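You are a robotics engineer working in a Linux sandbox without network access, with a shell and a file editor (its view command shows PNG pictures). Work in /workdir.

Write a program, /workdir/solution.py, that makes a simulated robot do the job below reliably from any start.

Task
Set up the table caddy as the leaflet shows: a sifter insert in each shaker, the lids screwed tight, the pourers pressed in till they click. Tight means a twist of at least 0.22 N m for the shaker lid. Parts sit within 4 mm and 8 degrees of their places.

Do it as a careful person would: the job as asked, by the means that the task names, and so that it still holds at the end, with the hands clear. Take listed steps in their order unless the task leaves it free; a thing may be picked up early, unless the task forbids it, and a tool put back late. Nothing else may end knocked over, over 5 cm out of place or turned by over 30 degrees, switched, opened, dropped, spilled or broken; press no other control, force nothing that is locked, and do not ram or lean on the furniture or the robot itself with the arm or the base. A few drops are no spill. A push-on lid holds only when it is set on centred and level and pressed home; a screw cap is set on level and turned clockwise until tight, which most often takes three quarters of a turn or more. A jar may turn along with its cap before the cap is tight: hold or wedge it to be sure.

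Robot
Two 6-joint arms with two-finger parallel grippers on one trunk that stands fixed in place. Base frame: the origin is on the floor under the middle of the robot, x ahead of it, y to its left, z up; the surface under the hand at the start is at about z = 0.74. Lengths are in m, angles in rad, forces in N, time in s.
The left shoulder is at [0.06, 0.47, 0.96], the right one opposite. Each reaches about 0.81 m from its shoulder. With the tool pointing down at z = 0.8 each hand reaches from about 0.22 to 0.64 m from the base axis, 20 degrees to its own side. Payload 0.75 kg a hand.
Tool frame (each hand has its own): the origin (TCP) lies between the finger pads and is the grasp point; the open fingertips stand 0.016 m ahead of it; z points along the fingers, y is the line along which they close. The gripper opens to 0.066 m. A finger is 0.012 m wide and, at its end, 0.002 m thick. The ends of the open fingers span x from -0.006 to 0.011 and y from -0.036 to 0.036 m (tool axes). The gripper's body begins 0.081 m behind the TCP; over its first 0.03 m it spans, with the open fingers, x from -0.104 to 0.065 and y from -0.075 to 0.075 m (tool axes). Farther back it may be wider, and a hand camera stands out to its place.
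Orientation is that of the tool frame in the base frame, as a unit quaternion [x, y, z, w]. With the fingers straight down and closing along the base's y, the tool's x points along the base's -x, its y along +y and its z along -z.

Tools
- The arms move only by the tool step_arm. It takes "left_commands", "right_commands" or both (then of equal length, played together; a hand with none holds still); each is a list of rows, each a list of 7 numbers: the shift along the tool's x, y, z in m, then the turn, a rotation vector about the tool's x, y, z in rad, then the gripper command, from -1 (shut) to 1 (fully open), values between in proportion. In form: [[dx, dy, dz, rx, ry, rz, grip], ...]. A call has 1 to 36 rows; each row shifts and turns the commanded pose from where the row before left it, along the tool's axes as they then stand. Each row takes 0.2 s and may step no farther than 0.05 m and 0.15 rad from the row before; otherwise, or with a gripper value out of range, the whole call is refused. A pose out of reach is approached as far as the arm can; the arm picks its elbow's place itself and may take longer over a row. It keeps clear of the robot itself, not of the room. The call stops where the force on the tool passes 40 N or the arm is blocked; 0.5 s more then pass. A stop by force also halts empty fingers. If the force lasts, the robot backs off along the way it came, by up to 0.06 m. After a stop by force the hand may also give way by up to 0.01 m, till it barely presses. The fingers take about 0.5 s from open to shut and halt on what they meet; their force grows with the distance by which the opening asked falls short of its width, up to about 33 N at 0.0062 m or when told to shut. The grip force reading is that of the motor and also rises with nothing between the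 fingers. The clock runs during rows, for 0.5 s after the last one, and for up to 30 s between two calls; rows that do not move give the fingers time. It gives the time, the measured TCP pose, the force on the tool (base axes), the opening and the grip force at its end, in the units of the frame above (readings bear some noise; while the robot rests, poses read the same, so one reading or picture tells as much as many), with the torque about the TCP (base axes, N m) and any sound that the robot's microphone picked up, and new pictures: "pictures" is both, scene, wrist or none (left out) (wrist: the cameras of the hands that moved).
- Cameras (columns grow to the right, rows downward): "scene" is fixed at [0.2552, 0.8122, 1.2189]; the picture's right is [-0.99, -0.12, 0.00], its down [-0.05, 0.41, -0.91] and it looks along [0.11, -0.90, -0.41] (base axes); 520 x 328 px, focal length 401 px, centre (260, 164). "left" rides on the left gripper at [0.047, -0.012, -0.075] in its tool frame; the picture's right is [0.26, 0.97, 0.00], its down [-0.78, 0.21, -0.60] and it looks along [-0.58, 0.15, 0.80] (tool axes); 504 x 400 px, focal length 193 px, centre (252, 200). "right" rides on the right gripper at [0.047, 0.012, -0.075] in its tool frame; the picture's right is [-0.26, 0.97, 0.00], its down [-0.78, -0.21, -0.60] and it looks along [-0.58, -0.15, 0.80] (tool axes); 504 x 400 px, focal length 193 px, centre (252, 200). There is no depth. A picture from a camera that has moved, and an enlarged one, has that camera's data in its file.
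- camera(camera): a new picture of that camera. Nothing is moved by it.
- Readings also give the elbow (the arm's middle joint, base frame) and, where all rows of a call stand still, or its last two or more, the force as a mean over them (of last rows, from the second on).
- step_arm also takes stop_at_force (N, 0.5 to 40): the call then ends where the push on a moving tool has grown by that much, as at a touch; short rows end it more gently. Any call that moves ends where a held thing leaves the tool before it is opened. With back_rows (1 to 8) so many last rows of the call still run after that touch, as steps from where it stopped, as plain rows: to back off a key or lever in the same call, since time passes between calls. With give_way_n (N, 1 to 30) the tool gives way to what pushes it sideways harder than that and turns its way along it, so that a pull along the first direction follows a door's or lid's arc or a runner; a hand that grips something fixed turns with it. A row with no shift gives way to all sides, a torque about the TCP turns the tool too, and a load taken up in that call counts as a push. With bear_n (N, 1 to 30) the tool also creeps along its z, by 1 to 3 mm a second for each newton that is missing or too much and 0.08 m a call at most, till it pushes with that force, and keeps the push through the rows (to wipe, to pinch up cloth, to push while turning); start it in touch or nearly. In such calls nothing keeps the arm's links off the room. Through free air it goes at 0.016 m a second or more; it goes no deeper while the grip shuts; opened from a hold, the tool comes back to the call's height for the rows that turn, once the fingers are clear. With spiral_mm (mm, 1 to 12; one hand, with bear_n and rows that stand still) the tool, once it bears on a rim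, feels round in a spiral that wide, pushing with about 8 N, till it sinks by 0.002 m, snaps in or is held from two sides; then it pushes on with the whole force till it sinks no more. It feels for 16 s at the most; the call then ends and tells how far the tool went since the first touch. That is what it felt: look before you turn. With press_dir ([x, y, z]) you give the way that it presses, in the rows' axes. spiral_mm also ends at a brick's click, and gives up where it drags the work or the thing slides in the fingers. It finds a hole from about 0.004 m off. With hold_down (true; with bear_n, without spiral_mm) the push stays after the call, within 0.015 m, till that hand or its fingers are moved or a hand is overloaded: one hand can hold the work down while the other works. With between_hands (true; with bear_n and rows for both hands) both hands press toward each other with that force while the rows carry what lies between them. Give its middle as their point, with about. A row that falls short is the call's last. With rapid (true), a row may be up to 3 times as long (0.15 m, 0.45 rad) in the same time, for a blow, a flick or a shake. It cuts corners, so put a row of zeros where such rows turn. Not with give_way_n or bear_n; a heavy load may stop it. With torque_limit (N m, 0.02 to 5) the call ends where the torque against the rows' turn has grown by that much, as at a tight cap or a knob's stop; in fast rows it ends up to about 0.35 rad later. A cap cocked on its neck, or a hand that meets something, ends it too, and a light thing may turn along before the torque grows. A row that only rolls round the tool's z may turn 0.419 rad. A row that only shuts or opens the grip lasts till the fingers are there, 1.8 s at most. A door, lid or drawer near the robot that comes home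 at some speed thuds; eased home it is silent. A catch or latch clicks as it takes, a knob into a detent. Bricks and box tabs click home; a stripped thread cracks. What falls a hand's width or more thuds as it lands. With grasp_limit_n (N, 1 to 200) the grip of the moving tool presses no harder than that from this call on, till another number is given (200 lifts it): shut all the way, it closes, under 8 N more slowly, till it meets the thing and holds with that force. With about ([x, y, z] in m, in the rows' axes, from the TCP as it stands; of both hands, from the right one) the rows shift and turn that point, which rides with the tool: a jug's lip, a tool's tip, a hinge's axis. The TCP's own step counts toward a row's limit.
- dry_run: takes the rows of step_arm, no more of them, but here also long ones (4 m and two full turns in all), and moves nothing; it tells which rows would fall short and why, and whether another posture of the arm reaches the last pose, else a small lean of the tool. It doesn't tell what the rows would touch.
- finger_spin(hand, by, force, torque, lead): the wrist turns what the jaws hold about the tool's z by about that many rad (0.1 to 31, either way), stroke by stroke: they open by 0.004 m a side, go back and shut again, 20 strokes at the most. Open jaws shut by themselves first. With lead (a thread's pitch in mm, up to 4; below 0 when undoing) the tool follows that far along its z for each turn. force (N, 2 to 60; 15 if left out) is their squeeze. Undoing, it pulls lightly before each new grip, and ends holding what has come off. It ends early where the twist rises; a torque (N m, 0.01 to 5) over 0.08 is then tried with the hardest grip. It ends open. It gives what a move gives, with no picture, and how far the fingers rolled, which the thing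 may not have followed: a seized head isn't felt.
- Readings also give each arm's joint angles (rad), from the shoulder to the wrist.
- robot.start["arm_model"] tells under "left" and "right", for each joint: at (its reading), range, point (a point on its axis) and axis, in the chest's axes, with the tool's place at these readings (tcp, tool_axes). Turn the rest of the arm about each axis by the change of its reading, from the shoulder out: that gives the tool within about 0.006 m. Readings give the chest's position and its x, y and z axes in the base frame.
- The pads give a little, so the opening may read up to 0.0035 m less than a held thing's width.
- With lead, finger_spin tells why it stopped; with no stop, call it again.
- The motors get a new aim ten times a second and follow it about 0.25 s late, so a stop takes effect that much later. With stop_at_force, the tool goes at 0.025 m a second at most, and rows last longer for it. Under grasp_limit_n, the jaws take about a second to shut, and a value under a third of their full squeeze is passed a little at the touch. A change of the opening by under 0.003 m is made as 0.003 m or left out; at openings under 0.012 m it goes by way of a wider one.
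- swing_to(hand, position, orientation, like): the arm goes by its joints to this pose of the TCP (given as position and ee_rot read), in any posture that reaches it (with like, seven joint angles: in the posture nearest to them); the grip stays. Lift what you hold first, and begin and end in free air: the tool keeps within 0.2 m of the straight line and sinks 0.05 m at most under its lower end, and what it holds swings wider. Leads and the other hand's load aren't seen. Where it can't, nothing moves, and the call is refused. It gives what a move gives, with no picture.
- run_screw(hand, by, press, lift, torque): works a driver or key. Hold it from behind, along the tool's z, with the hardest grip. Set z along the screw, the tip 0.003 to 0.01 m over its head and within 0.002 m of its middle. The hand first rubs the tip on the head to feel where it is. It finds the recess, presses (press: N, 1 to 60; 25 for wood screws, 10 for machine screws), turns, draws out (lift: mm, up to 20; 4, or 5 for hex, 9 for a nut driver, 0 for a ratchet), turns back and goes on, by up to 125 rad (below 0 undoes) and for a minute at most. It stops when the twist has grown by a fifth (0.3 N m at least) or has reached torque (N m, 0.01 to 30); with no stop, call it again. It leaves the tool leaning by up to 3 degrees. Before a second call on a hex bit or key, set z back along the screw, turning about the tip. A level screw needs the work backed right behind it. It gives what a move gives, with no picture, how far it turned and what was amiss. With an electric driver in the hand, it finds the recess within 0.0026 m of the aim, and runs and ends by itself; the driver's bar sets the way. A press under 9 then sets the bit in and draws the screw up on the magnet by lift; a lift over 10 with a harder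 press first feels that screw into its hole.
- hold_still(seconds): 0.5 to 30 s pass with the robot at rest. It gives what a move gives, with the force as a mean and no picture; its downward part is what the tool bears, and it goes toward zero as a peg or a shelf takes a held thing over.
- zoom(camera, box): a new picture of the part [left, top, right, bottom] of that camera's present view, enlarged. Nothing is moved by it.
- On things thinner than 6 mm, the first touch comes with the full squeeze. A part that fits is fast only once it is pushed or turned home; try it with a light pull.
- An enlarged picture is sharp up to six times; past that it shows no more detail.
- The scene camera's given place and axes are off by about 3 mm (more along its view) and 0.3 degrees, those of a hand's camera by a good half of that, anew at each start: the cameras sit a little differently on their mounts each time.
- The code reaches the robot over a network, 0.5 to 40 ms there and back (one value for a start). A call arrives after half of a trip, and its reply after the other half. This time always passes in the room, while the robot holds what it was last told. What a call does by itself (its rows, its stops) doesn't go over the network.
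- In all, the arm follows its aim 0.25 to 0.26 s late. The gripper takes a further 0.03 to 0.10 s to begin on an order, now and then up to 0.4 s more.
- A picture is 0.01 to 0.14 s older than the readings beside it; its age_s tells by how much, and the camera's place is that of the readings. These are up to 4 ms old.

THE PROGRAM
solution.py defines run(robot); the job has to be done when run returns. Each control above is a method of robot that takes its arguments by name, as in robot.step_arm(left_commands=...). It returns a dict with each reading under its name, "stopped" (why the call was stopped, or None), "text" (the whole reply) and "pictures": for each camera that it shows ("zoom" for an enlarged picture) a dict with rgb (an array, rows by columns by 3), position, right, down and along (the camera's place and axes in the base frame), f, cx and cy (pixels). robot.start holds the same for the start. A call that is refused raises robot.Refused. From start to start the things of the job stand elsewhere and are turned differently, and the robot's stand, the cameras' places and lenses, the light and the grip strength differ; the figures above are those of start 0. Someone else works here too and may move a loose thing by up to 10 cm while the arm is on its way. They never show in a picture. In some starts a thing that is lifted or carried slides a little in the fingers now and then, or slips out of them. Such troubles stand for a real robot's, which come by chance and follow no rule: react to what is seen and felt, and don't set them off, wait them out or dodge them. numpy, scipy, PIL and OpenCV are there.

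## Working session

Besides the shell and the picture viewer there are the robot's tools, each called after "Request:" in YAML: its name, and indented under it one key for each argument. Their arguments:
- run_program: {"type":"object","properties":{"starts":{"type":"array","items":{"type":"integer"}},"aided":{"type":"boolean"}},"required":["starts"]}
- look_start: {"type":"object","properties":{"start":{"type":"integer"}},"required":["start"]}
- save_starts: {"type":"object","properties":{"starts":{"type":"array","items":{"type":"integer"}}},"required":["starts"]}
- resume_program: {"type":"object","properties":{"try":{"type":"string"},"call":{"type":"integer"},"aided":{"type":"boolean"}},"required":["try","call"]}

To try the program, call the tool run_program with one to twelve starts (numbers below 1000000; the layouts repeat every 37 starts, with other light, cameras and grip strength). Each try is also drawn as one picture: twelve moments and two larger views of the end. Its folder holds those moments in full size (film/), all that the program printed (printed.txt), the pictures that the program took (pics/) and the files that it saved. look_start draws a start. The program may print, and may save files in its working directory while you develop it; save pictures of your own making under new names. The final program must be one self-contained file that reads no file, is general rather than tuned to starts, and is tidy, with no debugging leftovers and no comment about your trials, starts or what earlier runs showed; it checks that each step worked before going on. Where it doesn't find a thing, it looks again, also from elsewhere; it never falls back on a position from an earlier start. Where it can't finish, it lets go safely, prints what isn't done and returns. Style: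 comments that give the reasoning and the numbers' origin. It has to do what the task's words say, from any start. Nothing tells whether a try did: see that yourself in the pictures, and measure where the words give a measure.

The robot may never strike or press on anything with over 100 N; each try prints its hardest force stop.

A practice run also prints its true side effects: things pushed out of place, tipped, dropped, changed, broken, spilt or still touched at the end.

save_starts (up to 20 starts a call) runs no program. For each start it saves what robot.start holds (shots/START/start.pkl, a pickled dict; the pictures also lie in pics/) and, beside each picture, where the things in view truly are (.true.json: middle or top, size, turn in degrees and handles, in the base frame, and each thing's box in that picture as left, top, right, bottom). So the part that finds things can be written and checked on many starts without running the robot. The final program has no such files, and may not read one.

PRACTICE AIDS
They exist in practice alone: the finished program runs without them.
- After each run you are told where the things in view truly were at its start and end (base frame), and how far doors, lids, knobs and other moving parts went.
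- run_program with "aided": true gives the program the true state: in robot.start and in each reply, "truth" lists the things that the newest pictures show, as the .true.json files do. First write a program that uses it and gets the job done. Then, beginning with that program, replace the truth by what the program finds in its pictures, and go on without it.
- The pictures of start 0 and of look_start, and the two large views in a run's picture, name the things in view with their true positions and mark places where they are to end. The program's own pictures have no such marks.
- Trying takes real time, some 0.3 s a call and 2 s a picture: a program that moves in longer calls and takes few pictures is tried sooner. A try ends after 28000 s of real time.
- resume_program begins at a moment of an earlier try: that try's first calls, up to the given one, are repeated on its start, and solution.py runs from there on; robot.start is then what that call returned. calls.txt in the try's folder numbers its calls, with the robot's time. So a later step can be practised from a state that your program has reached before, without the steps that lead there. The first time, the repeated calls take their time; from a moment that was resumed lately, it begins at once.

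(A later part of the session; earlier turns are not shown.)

Request:
run_program:
  starts: [159,160,161,162,163,164,165,166,167,168,169,170]

```text
start 159: the program ran to its end; ended at 1828 s after 1424 calls; force stops 0; side effects: none; picture: runs/047_start159/film.png
truly, at the start (base frame, m): wooden caddy block middle [0.42, -0.072, 0.768], turned -160.0 degrees; chilli flakes shaker middle [0.545, 0.257, 0.793], turned -90.0 degrees; sifter insert middle [0.433, 0.265, 0.76], turned -131.0 degrees; oregano shaker middle [0.545, 0.121, 0.793], turned -90.0 degrees; sifter insert middle [0.457, 0.155, 0.76], turned 117.0 degrees; hard cheese shaker middle [0.577, 0.333, 0.793], turned 112.0 degrees; sifter insert middle [0.289, 0.145, 0.76], turned -63.0 degrees; salt shaker middle [0.545, 0.189, 0.793], turned -90.0 degrees; sifter insert middle [0.277, 0.32, 0.754], turned 18.0 degrees; olive oil cruet middle [0.534, -0.489, 0.815], turned 113.0 degrees; chilli oil cruet middle [0.523, -0.371, 0.815], turned 0.0 degrees; vinegar cruet middle [0.601, -0.383, 0.815], turned 132.0 degrees; toothpick pot middle [0.459, -0.56, 0.755], turned 11.0 degrees; table card middle [0.453, -0.4, 0.808], turned -90.0 degrees; shaker lid middle [0.429, 0.34, 0.764], turned 164.0 degrees; shaker lid middle [0.318, 0.223, 0.764], turned -32.0 degrees
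truly, at the end (base frame, m): wooden caddy block middle [0.415, -0.07, 0.768], turned -161.0 degrees; chilli flakes shaker middle [0.501, 0.004, 0.801], turned -72.0 degrees; oregano shaker middle [0.435, -0.019, 0.801], turned -73.0 degrees; hard cheese shaker middle [0.368, -0.041, 0.801], turned 16.0 degrees; salt shaker middle [0.302, -0.064, 0.801], turned 107.0 degrees; olive oil cruet middle [0.524, -0.065, 0.823], turned 108.0 degrees; chilli oil cruet middle [0.458, -0.087, 0.823], turned 111.0 degrees; vinegar cruet middle [0.391, -0.109, 0.823], turned 109.0 degrees; toothpick pot middle [0.322, -0.121, 0.793], turned -165.0 degrees; table card middle [0.336, -0.167, 0.812], turned 19.0 degrees; shaker lid middle [0.435, -0.019, 0.839], turned 95.0 degrees; shaker lid middle [0.368, -0.041, 0.839], turned 18.0 degrees; shaker lid middle [0.302, -0.064, 0.839], turned 81.0 degrees; shaker lid middle [0.501, 0.004, 0.839], turned 156.0 degrees; pourer middle [0.391, -0.109, 0.9], turned -165.0 degrees; pourer middle [0.524, -0.065, 0.9], turned -161.0 degrees
The caddy is set up.
t 1828 cpu 33 0 troubles

start 160: the program ran to its end; ended at 2125 s after 1712 calls; force stops 0; side effects: none; picture: runs/047_start160/film.png
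truly, at the start (base frame, m): wooden caddy block middle [0.51, -0.094, 0.768], turned -5.0 degrees; chilli flakes shaker middle [0.645, 0.307, 0.793], turned -90.0 degrees; sifter insert middle [0.565, 0.307, 0.76], turned -90.0 degrees; oregano shaker middle [0.645, 0.171, 0.793], turned -90.0 degrees; sifter insert middle [0.561, 0.223, 0.76], turned 93.0 degrees; hard cheese shaker middle [0.697, 0.373, 0.793], turned -153.0 degrees; sifter insert middle [0.388, 0.302, 0.76], turned -172.0 degrees; salt shaker middle [0.411, 0.402, 0.793], turned 44.0 degrees; sifter insert middle [0.485, 0.17, 0.76], turned 102.0 degrees; olive oil cruet middle [0.577, -0.45, 0.815], turned -77.0 degrees; chilli oil cruet middle [0.647, -0.458, 0.815], turned -68.0 degrees; vinegar cruet middle [0.45, -0.451, 0.815], turned 180.0 degrees; toothpick pot middle [0.667, -0.379, 0.785], turned 96.0 degrees; table card middle [0.553, -0.35, 0.808], turned -90.0 degrees; shaker lid middle [0.465, 0.262, 0.764], turned 144.0 degrees; shaker lid middle [0.377, 0.183, 0.761], turned -116.0 degrees
truly, at the end (base frame, m): wooden caddy block middle [0.471, -0.111, 0.767], turned -6.0 degrees; chilli flakes shaker middle [0.361, -0.143, 0.799], turned 172.0 degrees; oregano shaker middle [0.431, -0.15, 0.799], turned 83.0 degrees; hard cheese shaker middle [0.501, -0.157, 0.8], turned -8.0 degrees; salt shaker middle [0.57, -0.165, 0.801], turned 84.0 degrees; olive oil cruet middle [0.577, -0.45, 0.815], turned -77.0 degrees; chilli oil cruet middle [0.438, -0.078, 0.822], turned -7.0 degrees; vinegar cruet middle [0.508, -0.085, 0.822], turned 175.0 degrees; toothpick pot middle [0.577, -0.102, 0.793], turned -148.0 degrees; table card middle [0.582, -0.058, 0.812], turned 174.0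 degrees; shaker lid middle [0.5, -0.157, 0.838], turned 81.0 degrees; shaker lid middle [0.569, -0.165, 0.839], turned 12.0 degrees; shaker lid middle [0.361, -0.143, 0.837], turned -148.0 degrees; shaker lid middle [0.43, -0.15, 0.837], turned -36.0 degrees; pourer middle [0.437, -0.078, 0.898], turned -9.0 degrees; pourer middle [0.507, -0.085, 0.899], turned -8.0 degrees
Not done: olive oil, pourer of the olive oil.
t 2125 cpu 41 0 troubles

start 161: the program ran to its end; ended at 1679 s after 1350 calls; force stops 0; side effects: none; picture: runs/047_start161/film.png
truly, at the start (base frame, m): wooden caddy block middle [0.525, -0.044, 0.768], turned -90.0 degrees; chilli flakes shaker middle [0.595, 0.307, 0.793], turned -90.0 degrees; sifter insert middle [0.515, 0.307, 0.76], turned -90.0 degrees; oregano shaker middle [0.577, 0.169, 0.793], turned 43.0 degrees; sifter insert middle [0.499, 0.17, 0.76], turned 127.0 degrees; hard cheese shaker middle [0.595, 0.375, 0.793], turned -90.0 degrees; sifter insert middle [0.494, 0.382, 0.76], turned 159.0 degrees; salt shaker middle [0.344, 0.157, 0.793], turned -172.0 degrees; sifter insert middle [0.515, 0.239, 0.76], turned -90.0 degrees; olive oil cruet middle [0.636, -0.425, 0.815], turned -162.0 degrees; chilli oil cruet middle [0.342, -0.136, 0.815], turned 13.0 degrees; vinegar cruet middle [0.547, -0.446, 0.815], turned 75.0 degrees; toothpick pot middle [0.365, -0.425, 0.785], turned 178.0 degrees; table card middle [0.503, -0.35, 0.808], turned -90.0 degrees; shaker lid middle [0.355, 0.359, 0.764], turned 130.0 degrees; shaker lid middle [0.327, 0.026, 0.761], turned -120.0 degrees
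truly, at the end (base frame, m): wooden caddy block middle [0.524, -0.044, 0.768], turned -90.0 degrees; chilli flakes shaker middle [0.482, 0.061, 0.801], turned -93.0 degrees; oregano shaker middle [0.482, -0.009, 0.801], turned -2.0 degrees; hard cheese shaker middle [0.481, -0.079, 0.801], turned 177.0 degrees; salt shaker middle [0.481, -0.149, 0.801], turned 88.0 degrees; olive oil cruet middle [0.554, 0.061, 0.823], turned 0.0 degrees; chilli oil cruet middle [0.554, -0.009, 0.823], turned -93.0 degrees; vinegar cruet middle [0.553, -0.079, 0.823], turned 91.0 degrees; toothpick pot middle [0.542, -0.15, 0.793], turned -63.0 degrees; table card middle [0.587, -0.149, 0.812], turned 90.0 degrees; shaker lid middle [0.482, 0.061, 0.839], turned 176.0 degrees; shaker lid middle [0.481, -0.079, 0.839], turned 115.0 degrees; shaker lid middle [0.481, -0.149, 0.839], turned 136.0 degrees; shaker lid middle [0.482, -0.009, 0.839], turned 45.0 degrees; pourer middle [0.553, -0.079, 0.9], turned -92.0 degrees; pourer middle [0.554, -0.009, 0.9], turned -89.0 degrees
The caddy is set up.
t 1679 cpu 33 1 troubles

start 162: the program ran to its end; ended at 638 s after 577 calls; force stops 0; side effects: none; picture: runs/047_start162/film.png
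truly, at the start (base frame, m): wooden caddy block middle [0.475, -0.12, 0.768], turned -90.0 degrees; chilli flakes shaker middle [0.545, 0.207, 0.793], turned -90.0 degrees; sifter insert middle [0.446, 0.214, 0.76], turned 81.0 degrees; oregano shaker middle [0.545, 0.071, 0.793], turned -90.0 degrees; sifter insert middle [0.465, 0.071, 0.76], turned -90.0 degrees; hard cheese shaker middle [0.288, 0.087, 0.793], turned -140.0 degrees; sifter insert middle [0.613, 0.236, 0.754], turned 114.0 degrees; salt shaker middle [0.5, 0.134, 0.793], turned -107.0 degrees; sifter insert middle [0.382, 0.097, 0.76], turned -163.0 degrees; olive oil cruet middle [0.593, -0.669, 0.762], turned 129.0 degrees; chilli oil cruet middle [0.545, -0.33, 0.815], turned -90.0 degrees; vinegar cruet middle [0.294, -0.351, 0.815], turned 44.0 degrees; toothpick pot middle [0.515, -0.528, 0.785], turned -65.0 degrees; table card middle [0.453, -0.45, 0.808], turned -90.0 degrees; shaker lid middle [0.471, 0.298, 0.764], turned 8.0 degrees; shaker lid middle [0.3, -0.034, 0.764], turned -39.0 degrees
truly, at the end (base frame, m): wooden caddy block middle [0.474, -0.12, 0.768], turned -90.0 degrees; chilli flakes shaker middle [0.431, -0.015, 0.801], turned -89.0 degrees; sifter insert middle [0.432, -0.016, 0.839], turned 21.0 degrees; oregano shaker middle [0.433, -0.086, 0.801], turned -90.0 degrees; sifter insert middle [0.465, 0.071, 0.76], turned -90.0 degrees; hard cheese shaker middle [0.431, -0.156, 0.801], turned -180.0 degrees; sifter insert middle [0.614, 0.236, 0.754], turned 115.0 degrees; salt shaker middle [0.432, -0.226, 0.801], turned 91.0 degrees; sifter insert middle [0.517, -0.01, 0.777], turned -52.0 degrees; olive oil cruet middle [0.593, -0.669, 0.762], turned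 129.0 degrees; chilli oil cruet middle [0.545, -0.33, 0.815], turned -90.0 degrees; vinegar cruet middle [0.294, -0.351, 0.815], turned 44.0 degrees; toothpick pot middle [0.515, -0.528, 0.785], turned -65.0 degrees; table card middle [0.452, -0.45, 0.808], turned -90.0 degrees; shaker lid middle [0.471, 0.298, 0.764], turned 8.0 degrees; shaker lid middle [0.3, -0.034, 0.764], turned -39.0 degrees
EXC ValueError('not enough values to unpack (expected 2, got 1)') [('recover', 2688), ('search', 2265), ('locate_part', 1557), ('locate', 1548), ('agreement', 1539)]
t 638 cpu 22 2 troubles

start 163: the program ran to its end; ended at 1499 s after 1231 calls; force stops 0; side effects: none; picture: runs/047_start163/film.png
truly, at the start (base frame, m): wooden caddy block middle [0.475, -0.02, 0.768], turned -90.0 degrees; chilli flakes shaker middle [0.545, 0.307, 0.793], turned -90.0 degrees; sifter insert middle [0.401, 0.305, 0.76], turned 75.0 degrees; oregano shaker middle [0.545, 0.171, 0.793], turned -90.0 degrees; sifter insert middle [0.407, 0.205, 0.76], turned -78.0 degrees; hard cheese shaker middle [0.423, 0.395, 0.793], turned 38.0 degrees; sifter insert middle [0.346, 0.389, 0.76], turned 115.0 degrees; salt shaker middle [0.545, 0.239, 0.793], turned -90.0 degrees; sifter insert middle [0.465, 0.239, 0.76], turned -90.0 degrees; olive oil cruet middle [0.697, -0.329, 0.762], turned 84.0 degrees; chilli oil cruet middle [0.545, -0.23, 0.815], turned -90.0 degrees; vinegar cruet middle [0.286, -0.307, 0.815], turned 40.0 degrees; toothpick pot middle [0.415, -0.43, 0.785], turned 144.0 degrees; table card middle [0.453, -0.35, 0.808], turned -90.0 degrees; shaker lid middle [0.616, 0.285, 0.759], turned -60.0 degrees; shaker lid middle [0.313, -0.053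, 0.764], turned 64.0 degrees
truly, at the end (base frame, m): wooden caddy block middle [0.474, -0.02, 0.768], turned -91.0 degrees; chilli flakes shaker middle [0.434, 0.086, 0.801], turned -93.0 degrees; oregano shaker middle [0.432, 0.016, 0.801], turned -92.0 degrees; hard cheese shaker middle [0.431, -0.054, 0.801], turned 87.0 degrees; salt shaker middle [0.43, -0.124, 0.801], turned 177.0 degrees; olive oil cruet middle [0.506, 0.085, 0.823], turned -1.0 degrees; chilli oil cruet middle [0.504, 0.014, 0.823], turned -90.0 degrees; vinegar cruet middle [0.503, -0.056, 0.823], turned -89.0 degrees; toothpick pot middle [0.491, -0.126, 0.793], turned 19.0 degrees; table card middle [0.538, -0.127, 0.812], turned -91.0 degrees; shaker lid middle [0.431, -0.054, 0.839], turned -160.0 degrees; shaker lid middle [0.434, 0.086, 0.839], turned 65.0 degrees; shaker lid middle [0.432, 0.016, 0.839], turned 59.0 degrees; shaker lid middle [0.43, -0.124, 0.839], turned 27.0 degrees; pourer middle [0.506, 0.085, 0.9], turned -88.0 degrees; pourer middle [0.504, 0.014, 0.9], turned -92.0 degrees
The caddy is set up.
t 1499 cpu 31 0 troubles

start 164: the program ran to its end; ended at 1944 s after 1478 calls; force stops 0; side effects: none; picture: runs/047_start164/film.png
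truly, at the start (base frame, m): wooden caddy block middle [0.49, -0.035, 0.768], turned 100.0 degrees; chilli flakes shaker middle [0.545, 0.307, 0.793], turned -90.0 degrees; sifter insert middle [0.483, 0.244, 0.76], turned 167.0 degrees; oregano shaker middle [0.545, 0.171, 0.793], turned -90.0 degrees; sifter insert middle [0.465, 0.171, 0.76], turned -90.0 degrees; hard cheese shaker middle [0.545, 0.375, 0.793], turned -90.0 degrees; sifter insert middle [0.299, 0.381, 0.76], turned -177.0 degrees; salt shaker middle [0.545, 0.239, 0.793], turned -90.0 degrees; sifter insert middle [0.274, 0.155, 0.753], turned 52.0 degrees; olive oil cruet middle [0.584, -0.413, 0.815], turned -62.0 degrees; chilli oil cruet middle [0.714, -0.27, 0.762], turned 101.0 degrees; vinegar cruet middle [0.533, -0.337, 0.815], turned -144.0 degrees; toothpick pot middle [0.469, -0.44, 0.785], turned 17.0 degrees; table card middle [0.453, -0.35, 0.808], turned -90.0 degrees; shaker lid middle [0.293, 0.26, 0.764], turned -103.0 degrees; shaker lid middle [0.316, 0.002, 0.764], turned -33.0 degrees
truly, at the end (base frame, m): wooden caddy block middle [0.491, -0.035, 0.768], turned 100.0 degrees; chilli flakes shaker middle [0.55, -0.132, 0.801], turned -172.0 degrees; oregano shaker middle [0.538, -0.063, 0.801], turned -173.0 degrees; hard cheese shaker middle [0.527, 0.006, 0.801], turned -82.0 degrees; salt shaker middle [0.515, 0.075, 0.801], turned -83.0 degrees; olive oil cruet middle [0.479, -0.144, 0.823], turned -78.0 degrees; chilli oil cruet middle [0.467, -0.075, 0.823], turned -169.0 degrees; vinegar cruet middle [0.455, -0.006, 0.823], turned -168.0 degrees; toothpick pot middle [0.453, 0.064, 0.793], turned 27.0 degrees; table card middle [0.41, 0.058, 0.812],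 turned -79.0 degrees; shaker lid middle [0.515, 0.075, 0.839], turned -94.0 degrees; shaker lid middle [0.55, -0.132, 0.839], turned -111.0 degrees; shaker lid middle [0.538, -0.063, 0.839], turned 44.0 degrees; shaker lid middle [0.527, 0.006, 0.839], turned -143.0 degrees; pourer middle [0.467, -0.075, 0.9], turned 96.0 degrees; pourer middle [0.479, -0.144, 0.9], turned 98.0 degrees
The caddy is set up.
t 1944 cpu 39 0 troubles

start 165: the program ran to its end; ended at 1863 s after 1478 calls; force stops 0; side effects: none; picture: runs/047_start165/film.png
truly, at the start (base frame, m): wooden caddy block middle [0.472, -0.033, 0.768], turned 92.0 degrees; chilli flakes shaker middle [0.545, 0.307, 0.793], turned -90.0 degrees; sifter insert middle [0.448, 0.263, 0.76], turned 122.0 degrees; oregano shaker middle [0.545, 0.171, 0.793], turned -90.0 degrees; sifter insert middle [0.465, 0.171, 0.76], turned -90.0 degrees; hard cheese shaker middle [0.545, 0.375, 0.793], turned -90.0 degrees; sifter insert middle [0.614, 0.372, 0.754], turned -48.0 degrees; salt shaker middle [0.324, 0.118, 0.793], turned -90.0 degrees; sifter insert middle [0.412, 0.383, 0.76], turned 96.0 degrees; olive oil cruet middle [0.586, -0.314, 0.815], turned 104.0 degrees; chilli oil cruet middle [0.403, -0.454, 0.815], turned 96.0 degrees; vinegar cruet middle [0.287, -0.254, 0.815], turned -83.0 degrees; toothpick pot middle [0.566, -0.417, 0.785], turned 40.0 degrees; table card middle [0.453, -0.35, 0.808], turned -90.0 degrees; shaker lid middle [0.277, 0.053, 0.761], turned 99.0 degrees; shaker lid middle [0.287, -0.096, 0.764], turned 22.0 degrees
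truly, at the end (base frame, m): wooden caddy block middle [0.471, -0.032, 0.768], turned 92.0 degrees; chilli flakes shaker middle [0.516, -0.136, 0.801], turned 90.0 degrees; oregano shaker middle [0.513, -0.066, 0.801], turned -179.0 degrees; sifter insert middle [0.514, -0.067, 0.839], turned -43.0 degrees; hard cheese shaker middle [0.512, 0.004, 0.801], turned -91.0 degrees; salt shaker middle [0.509, 0.074, 0.801], turned 0.0 degrees; olive oil cruet middle [0.444, -0.138, 0.823], turned 92.0 degrees; chilli oil cruet middle [0.442, -0.068, 0.823], turned 179.0 degrees; vinegar cruet middle [0.44, 0.002, 0.823], turned 90.0 degrees; toothpick pot middle [0.448, 0.073, 0.793], turned 41.0 degrees; table card middle [0.406, 0.07, 0.812], turned 92.0 degrees; shaker lid middle [0.513, -0.066, 0.839], turned 10.0 degrees; shaker lid middle [0.516, -0.136, 0.839], turned -45.0 degrees; shaker lid middle [0.512, 0.004, 0.839], turned -39.0 degrees; shaker lid middle [0.509, 0.074, 0.839], turned 140.0 degrees; pourer middle [0.44, 0.002, 0.9], turned 92.0 degrees
The caddy is set up.
t 1864 cpu 35 2 troubles

start 166: the program ran to its end; ended at 1723 s after 1379 calls; force stops 0; side effects: none; picture: runs/047_start166/film.png
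truly, at the start (base frame, m): wooden caddy block middle [0.475, -0.12, 0.768], turned -90.0 degrees; chilli flakes shaker middle [0.545, 0.207, 0.793], turned -90.0 degrees; sifter insert middle [0.476, 0.185, 0.76], turned 174.0 degrees; oregano shaker middle [0.544, 0.11, 0.793], turned -33.0 degrees; sifter insert middle [0.422, 0.129, 0.76], turned -92.0 degrees; hard cheese shaker middle [0.525, 0.285, 0.793], turned -55.0 degrees; sifter insert middle [0.454, 0.289, 0.76], turned -116.0 degrees; salt shaker middle [0.342, 0.248, 0.793], turned 80.0 degrees; sifter insert middle [0.276, 0.157, 0.754], turned 82.0 degrees; olive oil cruet middle [0.569, -0.463, 0.815], turned -28.0 degrees; chilli oil cruet middle [0.561, -0.549, 0.815], turned 98.0 degrees; vinegar cruet middle [0.307, -0.319, 0.815], turned -166.0 degrees; toothpick pot middle [0.317, -0.409, 0.785], turned 72.0 degrees; shaker lid middle [0.29, -0.006, 0.764], turned -122.0 degrees; shaker lid middle [0.385, 0.071, 0.764], turned -90.0 degrees; shaker lid middle [0.617, 0.237, 0.759], turned 59.0 degrees
truly, at the end (base frame, m): wooden caddy block middle [0.474, -0.119, 0.768], turned -90.0 degrees; chilli flakes shaker middle [0.432, -0.013, 0.801], turned -93.0 degrees; oregano shaker middle [0.432, -0.083, 0.801], turned -93.0 degrees; sifter insert middle [0.432, -0.083, 0.839], turned 117.0 degrees; hard cheese shaker middle [0.431, -0.153, 0.801], turned 177.0 degrees; sifter insert middle [0.431, -0.153, 0.839], turned 134.0 degrees; salt shaker middle [0.431, -0.223, 0.801], turned -2.0 degrees; sifter insert middle [0.432, -0.224, 0.839], turned 139.0 degrees; olive oil cruet middle [0.504, -0.014, 0.823], turned 88.0 degrees; chilli oil cruet middle [0.504, -0.084, 0.823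], turned 87.0 degrees; vinegar cruet middle [0.504, -0.153, 0.823], turned 0.0 degrees; toothpick pot middle [0.493, -0.224, 0.793], turned 86.0 degrees; table card middle [0.537, -0.225, 0.812], turned -90.0 degrees; shaker lid middle [0.432, -0.083, 0.839], turned 159.0 degrees; shaker lid middle [0.432, -0.013, 0.839], turned -136.0 degrees; shaker lid middle [0.431, -0.223, 0.839], turned 88.0 degrees
The caddy is set up.
t 1723 cpu 32 1 troubles

start 167: the program ran to its end; ended at 1489 s after 1222 calls; force stops 0; side effects: none; picture: runs/047_start167/film.png
truly, at the start (base frame, m): wooden caddy block middle [0.475, -0.02, 0.768], turned -90.0 degrees; chilli flakes shaker middle [0.545, 0.307, 0.793], turned -90.0 degrees; sifter insert middle [0.465, 0.307, 0.76], turned -90.0 degrees; oregano shaker middle [0.545, 0.171, 0.793], turned -90.0 degrees; sifter insert middle [0.455, 0.214, 0.76], turned 165.0 degrees; hard cheese shaker middle [0.479, 0.376, 0.793], turned -178.0 degrees; sifter insert middle [0.299, 0.22, 0.76], turned -80.0 degrees; salt shaker middle [0.545, 0.239, 0.793], turned -90.0 degrees; sifter insert middle [0.298, 0.415, 0.76], turned 86.0 degrees; olive oil cruet middle [0.291, -0.263, 0.815], turned -144.0 degrees; chilli oil cruet middle [0.525, -0.449, 0.815], turned 106.0 degrees; vinegar cruet middle [0.6, -0.436, 0.815], turned 48.0 degrees; toothpick pot middle [0.359, -0.447, 0.785], turned -154.0 degrees; table card middle [0.453, -0.35, 0.808], turned -90.0 degrees; shaker lid middle [0.307, 0.089, 0.764], turned 91.0 degrees; shaker lid middle [0.277, -0.045, 0.761], turned 64.0 degrees
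truly, at the end (base frame, m): wooden caddy block middle [0.474, -0.018, 0.768], turned -90.0 degrees; chilli flakes shaker middle [0.432, 0.087, 0.801], turned 88.0 degrees; oregano shaker middle [0.432, 0.017, 0.801], turned -92.0 degrees; hard cheese shaker middle [0.432, -0.053, 0.801], turned -2.0 degrees; salt shaker middle [0.432, -0.123, 0.801], turned 179.0 degrees; olive oil cruet middle [0.505, 0.087, 0.823], turned 90.0 degrees; chilli oil cruet middle [0.504, 0.017, 0.823], turned 180.0 degrees; vinegar cruet middle [0.504, -0.053, 0.823], turned -3.0 degrees; toothpick pot middle [0.495, -0.124, 0.793], turned 42.0 degrees; table card middle [0.54, -0.123, 0.812], turned -90.0 degrees; shaker lid middle [0.432, 0.017, 0.839], turned 125.0 degrees; shaker lid middle [0.432, -0.123, 0.839], turned -61.0 degrees; shaker lid middle [0.432, -0.053, 0.839], turned 139.0 degrees; shaker lid middle [0.432, 0.087, 0.839], turned 67.0 degrees; pourer middle [0.505, 0.087, 0.9], turned -87.0 degrees; pourer middle [0.504, 0.017, 0.9], turned -89.0 degrees
The caddy is set up.
t 1489 cpu 28 0 troubles

start 168: the program ran to its end; ended at 3066 s after 2662 calls; force stops 0; side effects: caddy bottle2 on the floor; picture: runs/047_start168/film.png
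truly, at the start (base frame, m): wooden caddy block middle [0.44, -0.051, 0.767], turned 0.0 degrees; chilli flakes shaker middle [0.595, 0.307, 0.793], turned -90.0 degrees; sifter insert middle [0.458, 0.274, 0.76], turned -44.0 degrees; oregano shaker middle [0.602, 0.155, 0.793], turned 135.0 degrees; sifter insert middle [0.526, 0.165, 0.76], turned 152.0 degrees; hard cheese shaker middle [0.595, 0.375, 0.793], turned -90.0 degrees; sifter insert middle [0.502, 0.362, 0.76], turned -137.0 degrees; salt shaker middle [0.629, 0.234, 0.793], turned 95.0 degrees; sifter insert middle [0.538, 0.231, 0.76], turned 89.0 degrees; olive oil cruet middle [0.644, -0.392, 0.815], turned -10.0 degrees; chilli oil cruet middle [0.595, -0.23, 0.815], turned -90.0 degrees; vinegar cruet middle [0.662, -0.564, 0.762], turned -178.0 degrees; toothpick pot middle [0.444, -0.513, 0.755], turned 1.0 degrees; table card middle [0.503, -0.35, 0.808], turned -90.0 degrees; shaker lid middle [0.345, 0.398, 0.764], turned 116.0 degrees; shaker lid middle [0.441, 0.122, 0.764], turned 47.0 degrees
truly, at the end (base frame, m): wooden caddy block middle [0.438, -0.048, 0.767], turned -2.0 degrees; chilli flakes shaker middle [0.331, -0.086, 0.799], turned -94.0 degrees; oregano shaker middle [0.401, -0.088, 0.8], turned 86.0 degrees; hard cheese shaker middle [0.471, -0.091, 0.8], turned 177.0 degrees; salt shaker middle [0.541, -0.093, 0.801], turned -94.0 degrees; olive oil cruet middle [0.333, -0.014, 0.821], turned 89.0 degrees; chilli oil cruet middle [0.403, -0.017, 0.822], turned -2.0 degrees; vinegar cruet middle [0.407, -0.115, 0.022], turned -112.0 degrees; toothpick pot middle [0.543, -0.032, 0.793], turned -42.0 degrees; table card middle [0.507, 0.017, 0.783], turned -70.0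 degrees; shaker lid middle [0.541, -0.093, 0.839], turned 59.0 degrees; shaker lid middle [0.4, -0.088, 0.837], turned -160.0 degrees; shaker lid middle [0.471, -0.091, 0.838], turned 139.0 degrees; shaker lid middle [0.331, -0.086, 0.837], turned -39.0 degrees; pourer middle [0.333, -0.014, 0.898], turned -2.0 degrees; pourer middle [0.424, -0.3, 0.791], turned -90.0 degrees
Not done: card, vinegar, pourer of the vinegar.
t 3066 cpu 59 10 troubles

start 169: the program ran to its end; ended at 1930 s after 1503 calls; force stops 1, the hardest at 40 N; side effects: none; picture: runs/047_start169/film.png
truly, at the start (base frame, m): wooden caddy block middle [0.475, -0.02, 0.768], turned -90.0 degrees; chilli flakes shaker middle [0.545, 0.307, 0.793], turned -90.0 degrees; sifter insert middle [0.435, 0.315, 0.76], turned -136.0 degrees; oregano shaker middle [0.545, 0.171, 0.793], turned -90.0 degrees; sifter insert middle [0.465, 0.171, 0.76], turned -90.0 degrees; hard cheese shaker middle [0.677, 0.319, 0.762], turned -106.0 degrees; sifter insert middle [0.357, 0.272, 0.76], turned 175.0 degrees; salt shaker middle [0.294, 0.158, 0.793], turned -128.0 degrees; sifter insert middle [0.465, 0.239, 0.76], turned -90.0 degrees; olive oil cruet middle [0.304, -0.41, 0.815], turned 175.0 degrees; chilli oil cruet middle [0.545, -0.23, 0.815], turned -90.0 degrees; vinegar cruet middle [0.591, -0.343, 0.815], turned 19.0 degrees; toothpick pot middle [0.301, -0.115, 0.785], turned 171.0 degrees; table card middle [0.453, -0.35, 0.808], turned -90.0 degrees; shaker lid middle [0.317, 0.031, 0.764], turned -90.0 degrees; shaker lid middle [0.372, 0.195, 0.764], turned 139.0 degrees
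truly, at the end (base frame, m): wooden caddy block middle [0.474, -0.02, 0.768], turned -90.0 degrees; chilli flakes shaker middle [0.432, 0.085, 0.801], turned 177.0 degrees; oregano shaker middle [0.432, 0.015, 0.801], turned 178.0 degrees; hard cheese shaker middle [0.432, -0.055, 0.801], turned -3.0 degrees; salt shaker middle [0.431, -0.125, 0.801], turned -3.0 degrees; olive oil cruet middle [0.504, 0.085, 0.823], turned 90.0 degrees; chilli oil cruet middle [0.503, 0.015, 0.823], turned -90.0 degrees; vinegar cruet middle [0.504, -0.055, 0.823], turned 0.0 degrees; toothpick pot middle [0.492, -0.125, 0.793], turned 37.0 degrees; table card middle [0.537, -0.125, 0.812], turned -91.0 degrees; shaker lid middle [0.432, -0.055, 0.839], turned 158.0 degrees; shaker lid middle [0.432, 0.085, 0.839], turned 178.0 degrees; shaker lid middle [0.432, 0.015, 0.839], turned 14.0 degrees; shaker lid middle [0.431, -0.125, 0.839], turned 65.0 degrees; pourer middle [0.503, 0.015, 0.9], turned -90.0 degrees; pourer middle [0.504, 0.085, 0.9], turned -86.0 degrees
The caddy is set up.
t 1930 cpu 43 5 troubles

start 170: the program ran to its end; ended at 1781 s after 1434 calls; force stops 0; side effects: none; picture: runs/047_start170/film.png
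truly, at the start (base frame, m): wooden caddy block middle [0.458, -0.046, 0.768], turned 89.0 degrees; chilli flakes shaker middle [0.545, 0.307, 0.793], turned -90.0 degrees; sifter insert middle [0.465, 0.307, 0.76], turned -90.0 degrees; oregano shaker middle [0.545, 0.171, 0.793], turned -90.0 degrees; sifter insert middle [0.465, 0.171, 0.76], turned -90.0 degrees; hard cheese shaker middle [0.345, 0.173, 0.793], turned -163.0 degrees; sifter insert middle [0.323, 0.347, 0.76], turned -30.0 degrees; salt shaker middle [0.6, 0.385, 0.793], turned -157.0 degrees; sifter insert middle [0.616, 0.279, 0.753], turned 98.0 degrees; olive oil cruet middle [0.3, -0.401, 0.815], turned -150.0 degrees; chilli oil cruet middle [0.584, -0.56, 0.762], turned 67.0 degrees; vinegar cruet middle [0.288, -0.325, 0.815], turned -43.0 degrees; toothpick pot middle [0.313, -0.151, 0.785], turned 129.0 degrees; table card middle [0.453, -0.35, 0.808], turned -90.0 degrees; shaker lid middle [0.305, 0.088, 0.764], turned -159.0 degrees; shaker lid middle [0.466, 0.234, 0.764], turned 148.0 degrees
truly, at the end (base frame, m): wooden caddy block middle [0.46, -0.045, 0.768], turned 88.0 degrees; chilli flakes shaker middle [0.499, -0.152, 0.801], turned 176.0 degrees; oregano shaker middle [0.501, -0.082, 0.801], turned -4.0 degrees; hard cheese shaker middle [0.503, -0.012, 0.801], turned -94.0 degrees; salt shaker middle [0.506, 0.058, 0.801], turned 176.0 degrees; olive oil cruet middle [0.427, -0.149, 0.823], turned 90.0 degrees; chilli oil cruet middle [0.429, -0.079, 0.823], turned 88.0 degrees; vinegar cruet middle [0.431, -0.01, 0.823], turned 178.0 degrees; toothpick pot middle [0.444, 0.06, 0.793], turned -9.0 degrees; table card middle [0.401, 0.062, 0.812], turned -92.0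 degrees; shaker lid middle [0.499, -0.152, 0.839], turned -172.0 degrees; shaker lid middle [0.501, -0.082, 0.839], turned 19.0 degrees; shaker lid middle [0.506, 0.058, 0.839], turned -176.0 degrees; shaker lid middle [0.503, -0.012, 0.839], turned -74.0 degrees; pourer middle [0.429, -0.079, 0.9], turned 86.0 degrees; pourer middle [0.427, -0.149, 0.9], turned 87.0 degrees
The caddy is set up.
t 1781 cpu 44 2 troubles
```

```bash
cd /workdir; for s in 159 160 161 162 163 164 165 166 167 168 169 170; do echo "== $s"; grep -E "TROUBLE|EXC|REFOUND|still|ADRIFT|SLIDE|!!.*(force|thud|block)" runs/047_start$s/log.txt | cut -c1-170; grep POINT runs/047_start$s/log.txt | awk '{printf "%s ", $(NF-1)} END {print ""}'; done
```

```text
== 159
843 1080 ADRIFT [-0.7 0.7 -9.9 -0.7 1.1 0.3] [1.1 -30.4 18.6 -7.5 -8.2 9.2]
1.116 174.7 146.4 115.3 82.18 50.64 17.97 1.382 1.847 
== 160
196 127 SLIDE right [-0.035 -0.015 0.000] [0.440 -0.130 0.785]
7.452 -4.045 -1.521 1.181 
== 161
278 238 TROUBLE the fingers missed the salt
309 279 still salt 0.07548
321 299 REFOUND salt [0.399 0.117 0.794] [0.055 -0.044 0.001] 1
-2.207 -5.815 -0.9054 2.567 
== 162
520 569 TROUBLE the insert does not go in
552 617 !! step_arm stopped in row 11 (right hand): the held thing left the tool; the commanded pose is now the measured one thud
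552 617 TROUBLE stopped in row 11 (right hand): the held thing left the tool; the commanded pose is now the measured one
577 638 EXC Traceback (most recent call last):

== 163
-2.336 7.658 1.54 6.96 1.163 
== 164
992 1251 ADRIFT [-5.6 -2.1 -6.3 -0.8 1.1 0.3] [-2.6 -2.6 -13.0 -5.6 -7.0 7.5]
-10.65 -10.92 10.73 11.12 4.981 3.617 2.126 5.636 1.566 
== 165
405 385 TROUBLE the fingers missed the insert
433 414 still insert 0.001847
445 436 REFOUND insert [0.569 0.172 0.761] [0.099 0.004 -0.000] 1
548 547 TROUBLE the insert has moved
576 577 still insert 0.5504
-10.21 -1.062 -11.86 -8.485 -12.7 -9.939 4.941 3.068 0.4259 
== 166
537 575 TROUBLE the insert has moved
562 604 still insert 0.6216
-5.28 2.569 -3.316 -3.1 -0.9216 -2.408 
== 167
-2.374 1.554 -5.786 -5.193 -0.2657 
== 168
711 856 ADRIFT [1.9 2.1 -7.7 -0.5 1.2 0.2] [3.9 -36.4 35.7 -7.9 -20.0 9.1]
1229 1528 TROUBLE the card does not go in
1256 1552 TROUBLE the card has moved
1282 1584 still card 0.1715
1331 1674 REFOUND card [0.505 0.004 0.784] [0.020 0.023 -0.028] 0.003474
1763 2111 TROUBLE the vinegar does not go in
1853 2208 TROUBLE the vinegar does not go in
1943 2310 TROUBLE the vinegar does not go in
1972 2354 TROUBLE the fingers missed the vinegar
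1973 2355 TROUBLE stopped in row 1 (right hand): the held thing left the tool; the commanded pose is now the measured one
2048 2437 TROUBLE the vinegar does not go in
2061 2450 !! step_arm None thud
2064 2452 TROUBLE the vinegar has moved
2089 2482 still vinegar 0.08522
2561 2923 TROUBLE no hand gets to see the place
-1.598 -1.79 
== 169
330 296 TROUBLE the cheese needs another grasp
380 369 TROUBLE the cheese is not in its place
410 414 still cheese 0.1666
428 450 REFOUND cheese [0.437 -0.054 0.807] [0.012 -0.005 0.006] -0.0564
534 582 TROUBLE the fingers missed the insert
562 614 still insert 0.000251
574 635 REFOUND insert [0.523 0.225 0.761] [0.066 -0.020 0.001] 1
616 678 !! step_arm stopped in row 1 (left hand): the force on the tool passed its limit at 40 N (the readings are from after the stop); the commanded pose is now the mea
616 678 TROUBLE stopped in row 1 (left hand): the force on the tool passed its limit at 40 N (the readings are from after the stop); the commanded pose is now the measure
623 689 TEXT hold_still stops so far: 1, the hardest at 40 N
626 691 TEXT hold_still stops so far: 1, the hardest at 40 N
631 696 TEXT hold_still stops so far: 1, the hardest at 40 N
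636 704 TEXT hold_still stops so far: 1, the hardest at 40 N
638 706 TEXT hold_still stops so far: 1, the hardest at 40 N
649 718 TEXT hold_still stops so far: 1, the hardest at 40 N
651 719 TEXT hold_still stops so far: 1, the hardest at 40 N
655 726 TEXT hold_still stops so far: 1, the hardest at 40 N
656 726 TROUBLE the insert has moved
659 731 TEXT hold_still stops so far: 1, the hardest at 40 N
665 736 TEXT hold_still stops so far: 1, the hardest at 40 N
672 746 TEXT hold_still stops so far: 1, the hardest at 40 N
678 750 TEXT hold_still stops so far: 1, the hardest at 40 N
681 750 still insert 0.001601
684 757 TEXT hold_still stops so far: 1, the hardest at 40 N
688 763 TEXT hold_still stops so far: 1, the hardest at 40 N
692 769 TEXT hold_still stops so far: 1, the hardest at 40 N
693 769 REFOUND insert [0.395 0.172 0.761] [-0.061 -0.007 -0.001] 1
696 772 TEXT hold_still stops so far: 1, the hardest at 40 N
699 775 TEXT hold_still stops so far: 1, the hardest at 40 N
704 779 TEXT hold_still stops so far: 1, the hardest at 40 N
709 786 TEXT hold_still stops so far: 1, the hardest at 40 N
717 794 TEXT hold_still stops so far: 1, the hardest at 40 N
725 817 TEXT hold_still stops so far: 1, the hardest at 40 N
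728 820 TEXT hold_still stops so far: 1, the hardest at 40 N
733 824 TEXT hold_still stops so far: 1, the hardest at 40 N
738 832 TEXT hold_still stops so far: 1, the hardest at 40 N
740 834 TEXT hold_still stops so far: 1, the hardest at 40 N
751 847 TEXT hold_still stops so far: 1, the hardest at 40 N
753 848 TEXT hold_still stops so far: 1, the hardest at 40 N
759 861 TEXT hold_still stops so far: 1, the hardest at 40 N
762 864 TEXT hold_still stops so far: 1, the hardest at 40 N
767 869 TEXT hold_still stops so far: 1, the hardest at 40 N
773 885 TEXT hold_still stops so far: 1, the hardest at 40 N
775 886 TEXT hold_still stops so far: 1, the hardest at 40 N
787 900 TEXT hold_still stops so far: 1, the hardest at 40 N
789 901 TEXT hold_still stops so far: 1, the hardest at 40 N
793 908 TEXT hold_still stops so far: 1, the hardest at 40 N
830 996 TEXT hold_still stops so far: 1, the hardest at 40 N
832 998 TEXT hold_still stops so far: 1, the hardest at 40 N
838 1009 TEXT hold_still stops so far: 1, the hardest at 40 N
841 1011 TEXT hold_still stops so far: 1, the hardest at 40 N
846 1016 TEXT hold_still stops so far: 1, the hardest at 40 N
851 1023 TEXT hold_still stops so far: 1, the hardest at 40 N
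853 1024 TEXT hold_still stops so far: 1, the hardest at 40 N
865 1038 TEXT hold_still stops so far: 1, the hardest at 40 N
867 1040 TEXT hold_still stops so far: 1, the hardest at 40 N
871 1044 TEXT hold_still stops so far: 1, the hardest at 40 N
904 1122 TEXT hold_still stops so far: 1, the hardest at 40 N
906 1123 TEXT hold_still stops so far: 1, the hardest at 40 N
912 1137 TEXT hold_still stops so far: 1, the hardest at 40 N
915 1140 TEXT hold_still stops so far: 1, the hardest at 40 N
920 1145 TEXT hold_still stops so far: 1, the hardest at 40 N
925 1155 TEXT hold_still stops so far: 1, the hardest at 40 N
927 1156 TEXT hold_still stops so far: 1, the hardest at 40 N
939 1170 TEXT hold_still stops so far: 1, the hardest at 40 N
941 1171 TEXT hold_still stops so far: 1, the hardest at 40 N
946 1182 TEXT hold_still stops so far: 1, the hardest at 40 N
979 1262 TEXT hold_still stops so far: 1, the hardest at 40 N
981 1264 TEXT hold_still stops so far: 1, the hardest at 40 N
986 1275 TEXT hold_still stops so far: 1, the hardest at 40 N
989 1278 TEXT hold_still stops so far: 1, the hardest at 40 N
994 1282 TEXT hold_still stops so far: 1, the hardest at 40 N
1000 1296 TEXT hold_still stops so far: 1, the hardest at 40 N
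1002 1297 TEXT hold_still stops so far: 1, the hardest at 40 N
1013 1309 TEXT hold_still stops so far: 1, the hardest at 40 N
1015 1310 TEXT hold_still stops so far: 1, the hardest at 40 N
1021 1322 TEXT hold_still stops so far: 1, the hardest at 40 N
1054 1405 TEXT hold_still stops so far: 1, the hardest at 40 N
1056 1406 TEXT hold_still stops so far: 1, the hardest at 40 N
1060 1411 TEXT hold_still stops so far: 1, the hardest at 40 N
1063 1413 TEXT hold_still stops so far: 1, the hardest at 40 N
1070 1420 TEXT hold_still stops so far: 1, the hardest at 40 N
1076 1436 TEXT hold_still stops so far: 1, the hardest at 40 N
1078 1437 TEXT hold_still stops so far: 1, the hardest at 40 N
1091 1452 TEXT hold_still stops so far: 1, the hardest at 40 N
1093 1453 TEXT hold_still stops so far: 1, the hardest at 40 N
1099 1460 TEXT hold_still stops so far: 1, the hardest at 40 N
1103 1463 TEXT hold_still stops so far: 1, the hardest at 40 N
1107 1466 TEXT hold_still stops so far: 1, the hardest at 40 N
1110 1469 TEXT hold_still stops so far: 1, the hardest at 40 N
1115 1473 TEXT hold_still stops so far: 1, the hardest at 40 N
1120 1479 TEXT hold_still stops so far: 1, the hardest at 40 N
1122 1480 TEXT hold_still stops so far: 1, the hardest at 40 N
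1135 1495 TEXT hold_still stops so far: 1, the hardest at 40 N
1139 1498 TEXT hold_still stops so far: 1, the hardest at 40 N
1143 1501 TEXT hold_still stops so far: 1, the hardest at 40 N
1147 1506 TEXT hold_still stops so far: 1, the hardest at 40 N
1150 1508 TEXT hold_still stops so far: 1, the hardest at 40 N
1155 1513 TEXT hold_still stops so far: 1, the hardest at 40 N
1161 1521 TEXT hold_still stops so far: 1, the hardest at 40 N
1163 1522 TEXT hold_still stops so far: 1, the hardest at 40 N
1175 1534 TEXT hold_still stops so far: 1, the hardest at 40 N
1177 1536 TEXT hold_still stops so far: 1, the hardest at 40 N
1181 1545 TEXT hold_still stops so far: 1, the hardest at 40 N
1184 1548 TEXT hold_still stops so far: 1, the hardest at 40 N
1189 1552 TEXT hold_still stops so far: 1, the hardest at 40 N
1194 1563 TEXT hold_still stops so far: 1, the hardest at 40 N
1202 1570 TEXT hold_still stops so far: 1, the hardest at 40 N
1208 1581 TEXT hold_still stops so far: 1, the hardest at 40 N
1211 1584 TEXT hold_still stops so far: 1, the hardest at 40 N
1216 1588 TEXT hold_still stops so far: 1, the hardest at 40 N
1222 1597 TEXT hold_still stops so far: 1, the hardest at 40 N
1224 1598 TEXT hold_still stops so far: 1, the hardest at 40 N
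1236 1610 TEXT hold_still stops so far: 1, the hardest at 40 N
1238 1611 TEXT hold_still stops so far: 1, the hardest at 40 N
1244 1621 TEXT hold_still stops so far: 1, the hardest at 40 N
1247 1623 TEXT hold_still stops so far: 1, the hardest at 40 N
1252 1628 TEXT hold_still stops so far: 1, the hardest at 40 N
1258 1636 TEXT hold_still stops so far: 1, the hardest at 40 N
1260 1638 TEXT hold_still stops so far: 1, the hardest at 40 N
1273 1652 TEXT hold_still stops so far: 1, the hardest at 40 N
1275 1653 TEXT hold_still stops so far: 1, the hardest at 40 N
1279 1659 TEXT hold_still stops so far: 1, the hardest at 40 N
1282 1661 TEXT hold_still stops so far: 1, the hardest at 40 N
1287 1666 TEXT hold_still stops so far: 1, the hardest at 40 N
1292 1673 TEXT hold_still stops so far: 1, the hardest at 40 N
1294 1674 TEXT hold_still stops so far: 1, the hardest at 40 N
1310 1694 TEXT hold_still stops so far: 1, the hardest at 40 N
1313 1696 TEXT hold_still stops so far: 1, the hardest at 40 N
1318 1701 TEXT hold_still stops so far: 1, the hardest at 40 N
1323 1707 TEXT hold_still stops so far: 1, the hardest at 40 N
1325 1708 TEXT hold_still stops so far: 1, the hardest at 40 N
1343 1728 TEXT hold_still stops so far: 1, the hardest at 40 N
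1349 1740 TEXT hold_still stops so far: 1, the hardest at 40 N
1353 1748 TEXT hold_still stops so far: 1, the hardest at 40 N
1358 1757 TEXT hold_still stops so far: 1, the hardest at 40 N
1361 1760 TEXT hold_still stops so far: 1, the hardest at 40 N
1366 1764 TEXT hold_still stops so far: 1, the hardest at 40 N
1371 1771 TEXT hold_still stops so far: 1, the hardest at 40 N
1373 1772 TEXT hold_still stops so far: 1, the hardest at 40 N
1391 1788 TEXT hold_still stops so far: 1, the hardest at 40 N
1395 1793 TEXT hold_still stops so far: 1, the hardest at 40 N
1399 1801 TEXT hold_still stops so far: 1, the hardest at 40 N
1405 1813 TEXT hold_still stops so far: 1, the hardest at 40 N
1410 1818 TEXT hold_still stops so far: 1, the hardest at 40 N
1420 1833 TEXT hold_still stops so far: 1, the hardest at 40 N
1424 1839 TEXT hold_still stops so far: 1, the hardest at 40 N
1428 1847 TEXT hold_still stops so far: 1, the hardest at 40 N
1432 1852 TEXT hold_still stops so far: 1, the hardest at 40 N
1435 1854 TEXT hold_still stops so far: 1, the hardest at 40 N
1440 1858 TEXT hold_still stops so far: 1, the hardest at 40 N
1445 1866 TEXT hold_still stops so far: 1, the hardest at 40 N
1447 1866 TEXT hold_still stops so far: 1, the hardest at 40 N
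1465 1882 TEXT hold_still stops so far: 1, the hardest at 40 N
1470 1887 TEXT hold_still stops so far: 1, the hardest at 40 N
1474 1893 TEXT hold_still stops so far: 1, the hardest at 40 N
1478 1900 TEXT hold_still stops so far: 1, the hardest at 40 N
1483 1905 TEXT hold_still stops so far: 1, the hardest at 40 N
1491 1914 TEXT hold_still stops so far: 1, the hardest at 40 N
1496 1920 TEXT hold_still stops so far: 1, the hardest at 40 N
1500 1926 TEXT hold_still stops so far: 1, the hardest at 40 N
-2.936 3.64 1.507 -3.229 -0.7095 
== 170
370 346 TROUBLE stopped in row 6 (left hand): the held thing left the tool; the commanded pose is now the measured one
395 371 still oregano 0.00986
407 395 REFOUND oregano [0.426 0.213 0.777] [-0.058 -0.001 -0.208] 2.782e-07
791 917 TROUBLE the lid has moved
815 944 still lid 0.01317
827 966 REFOUND lid [0.443 0.281 0.764] [-0.031 0.046 -0.001] 1
983 1189 ADRIFT [-0.9 -1.5 -7.8 -0.8 0.8 -0.2] [-0.3 -14.2 3.1 6.5 -4.7 -8.7]
1.1 1.457 10.72 1.024 
```

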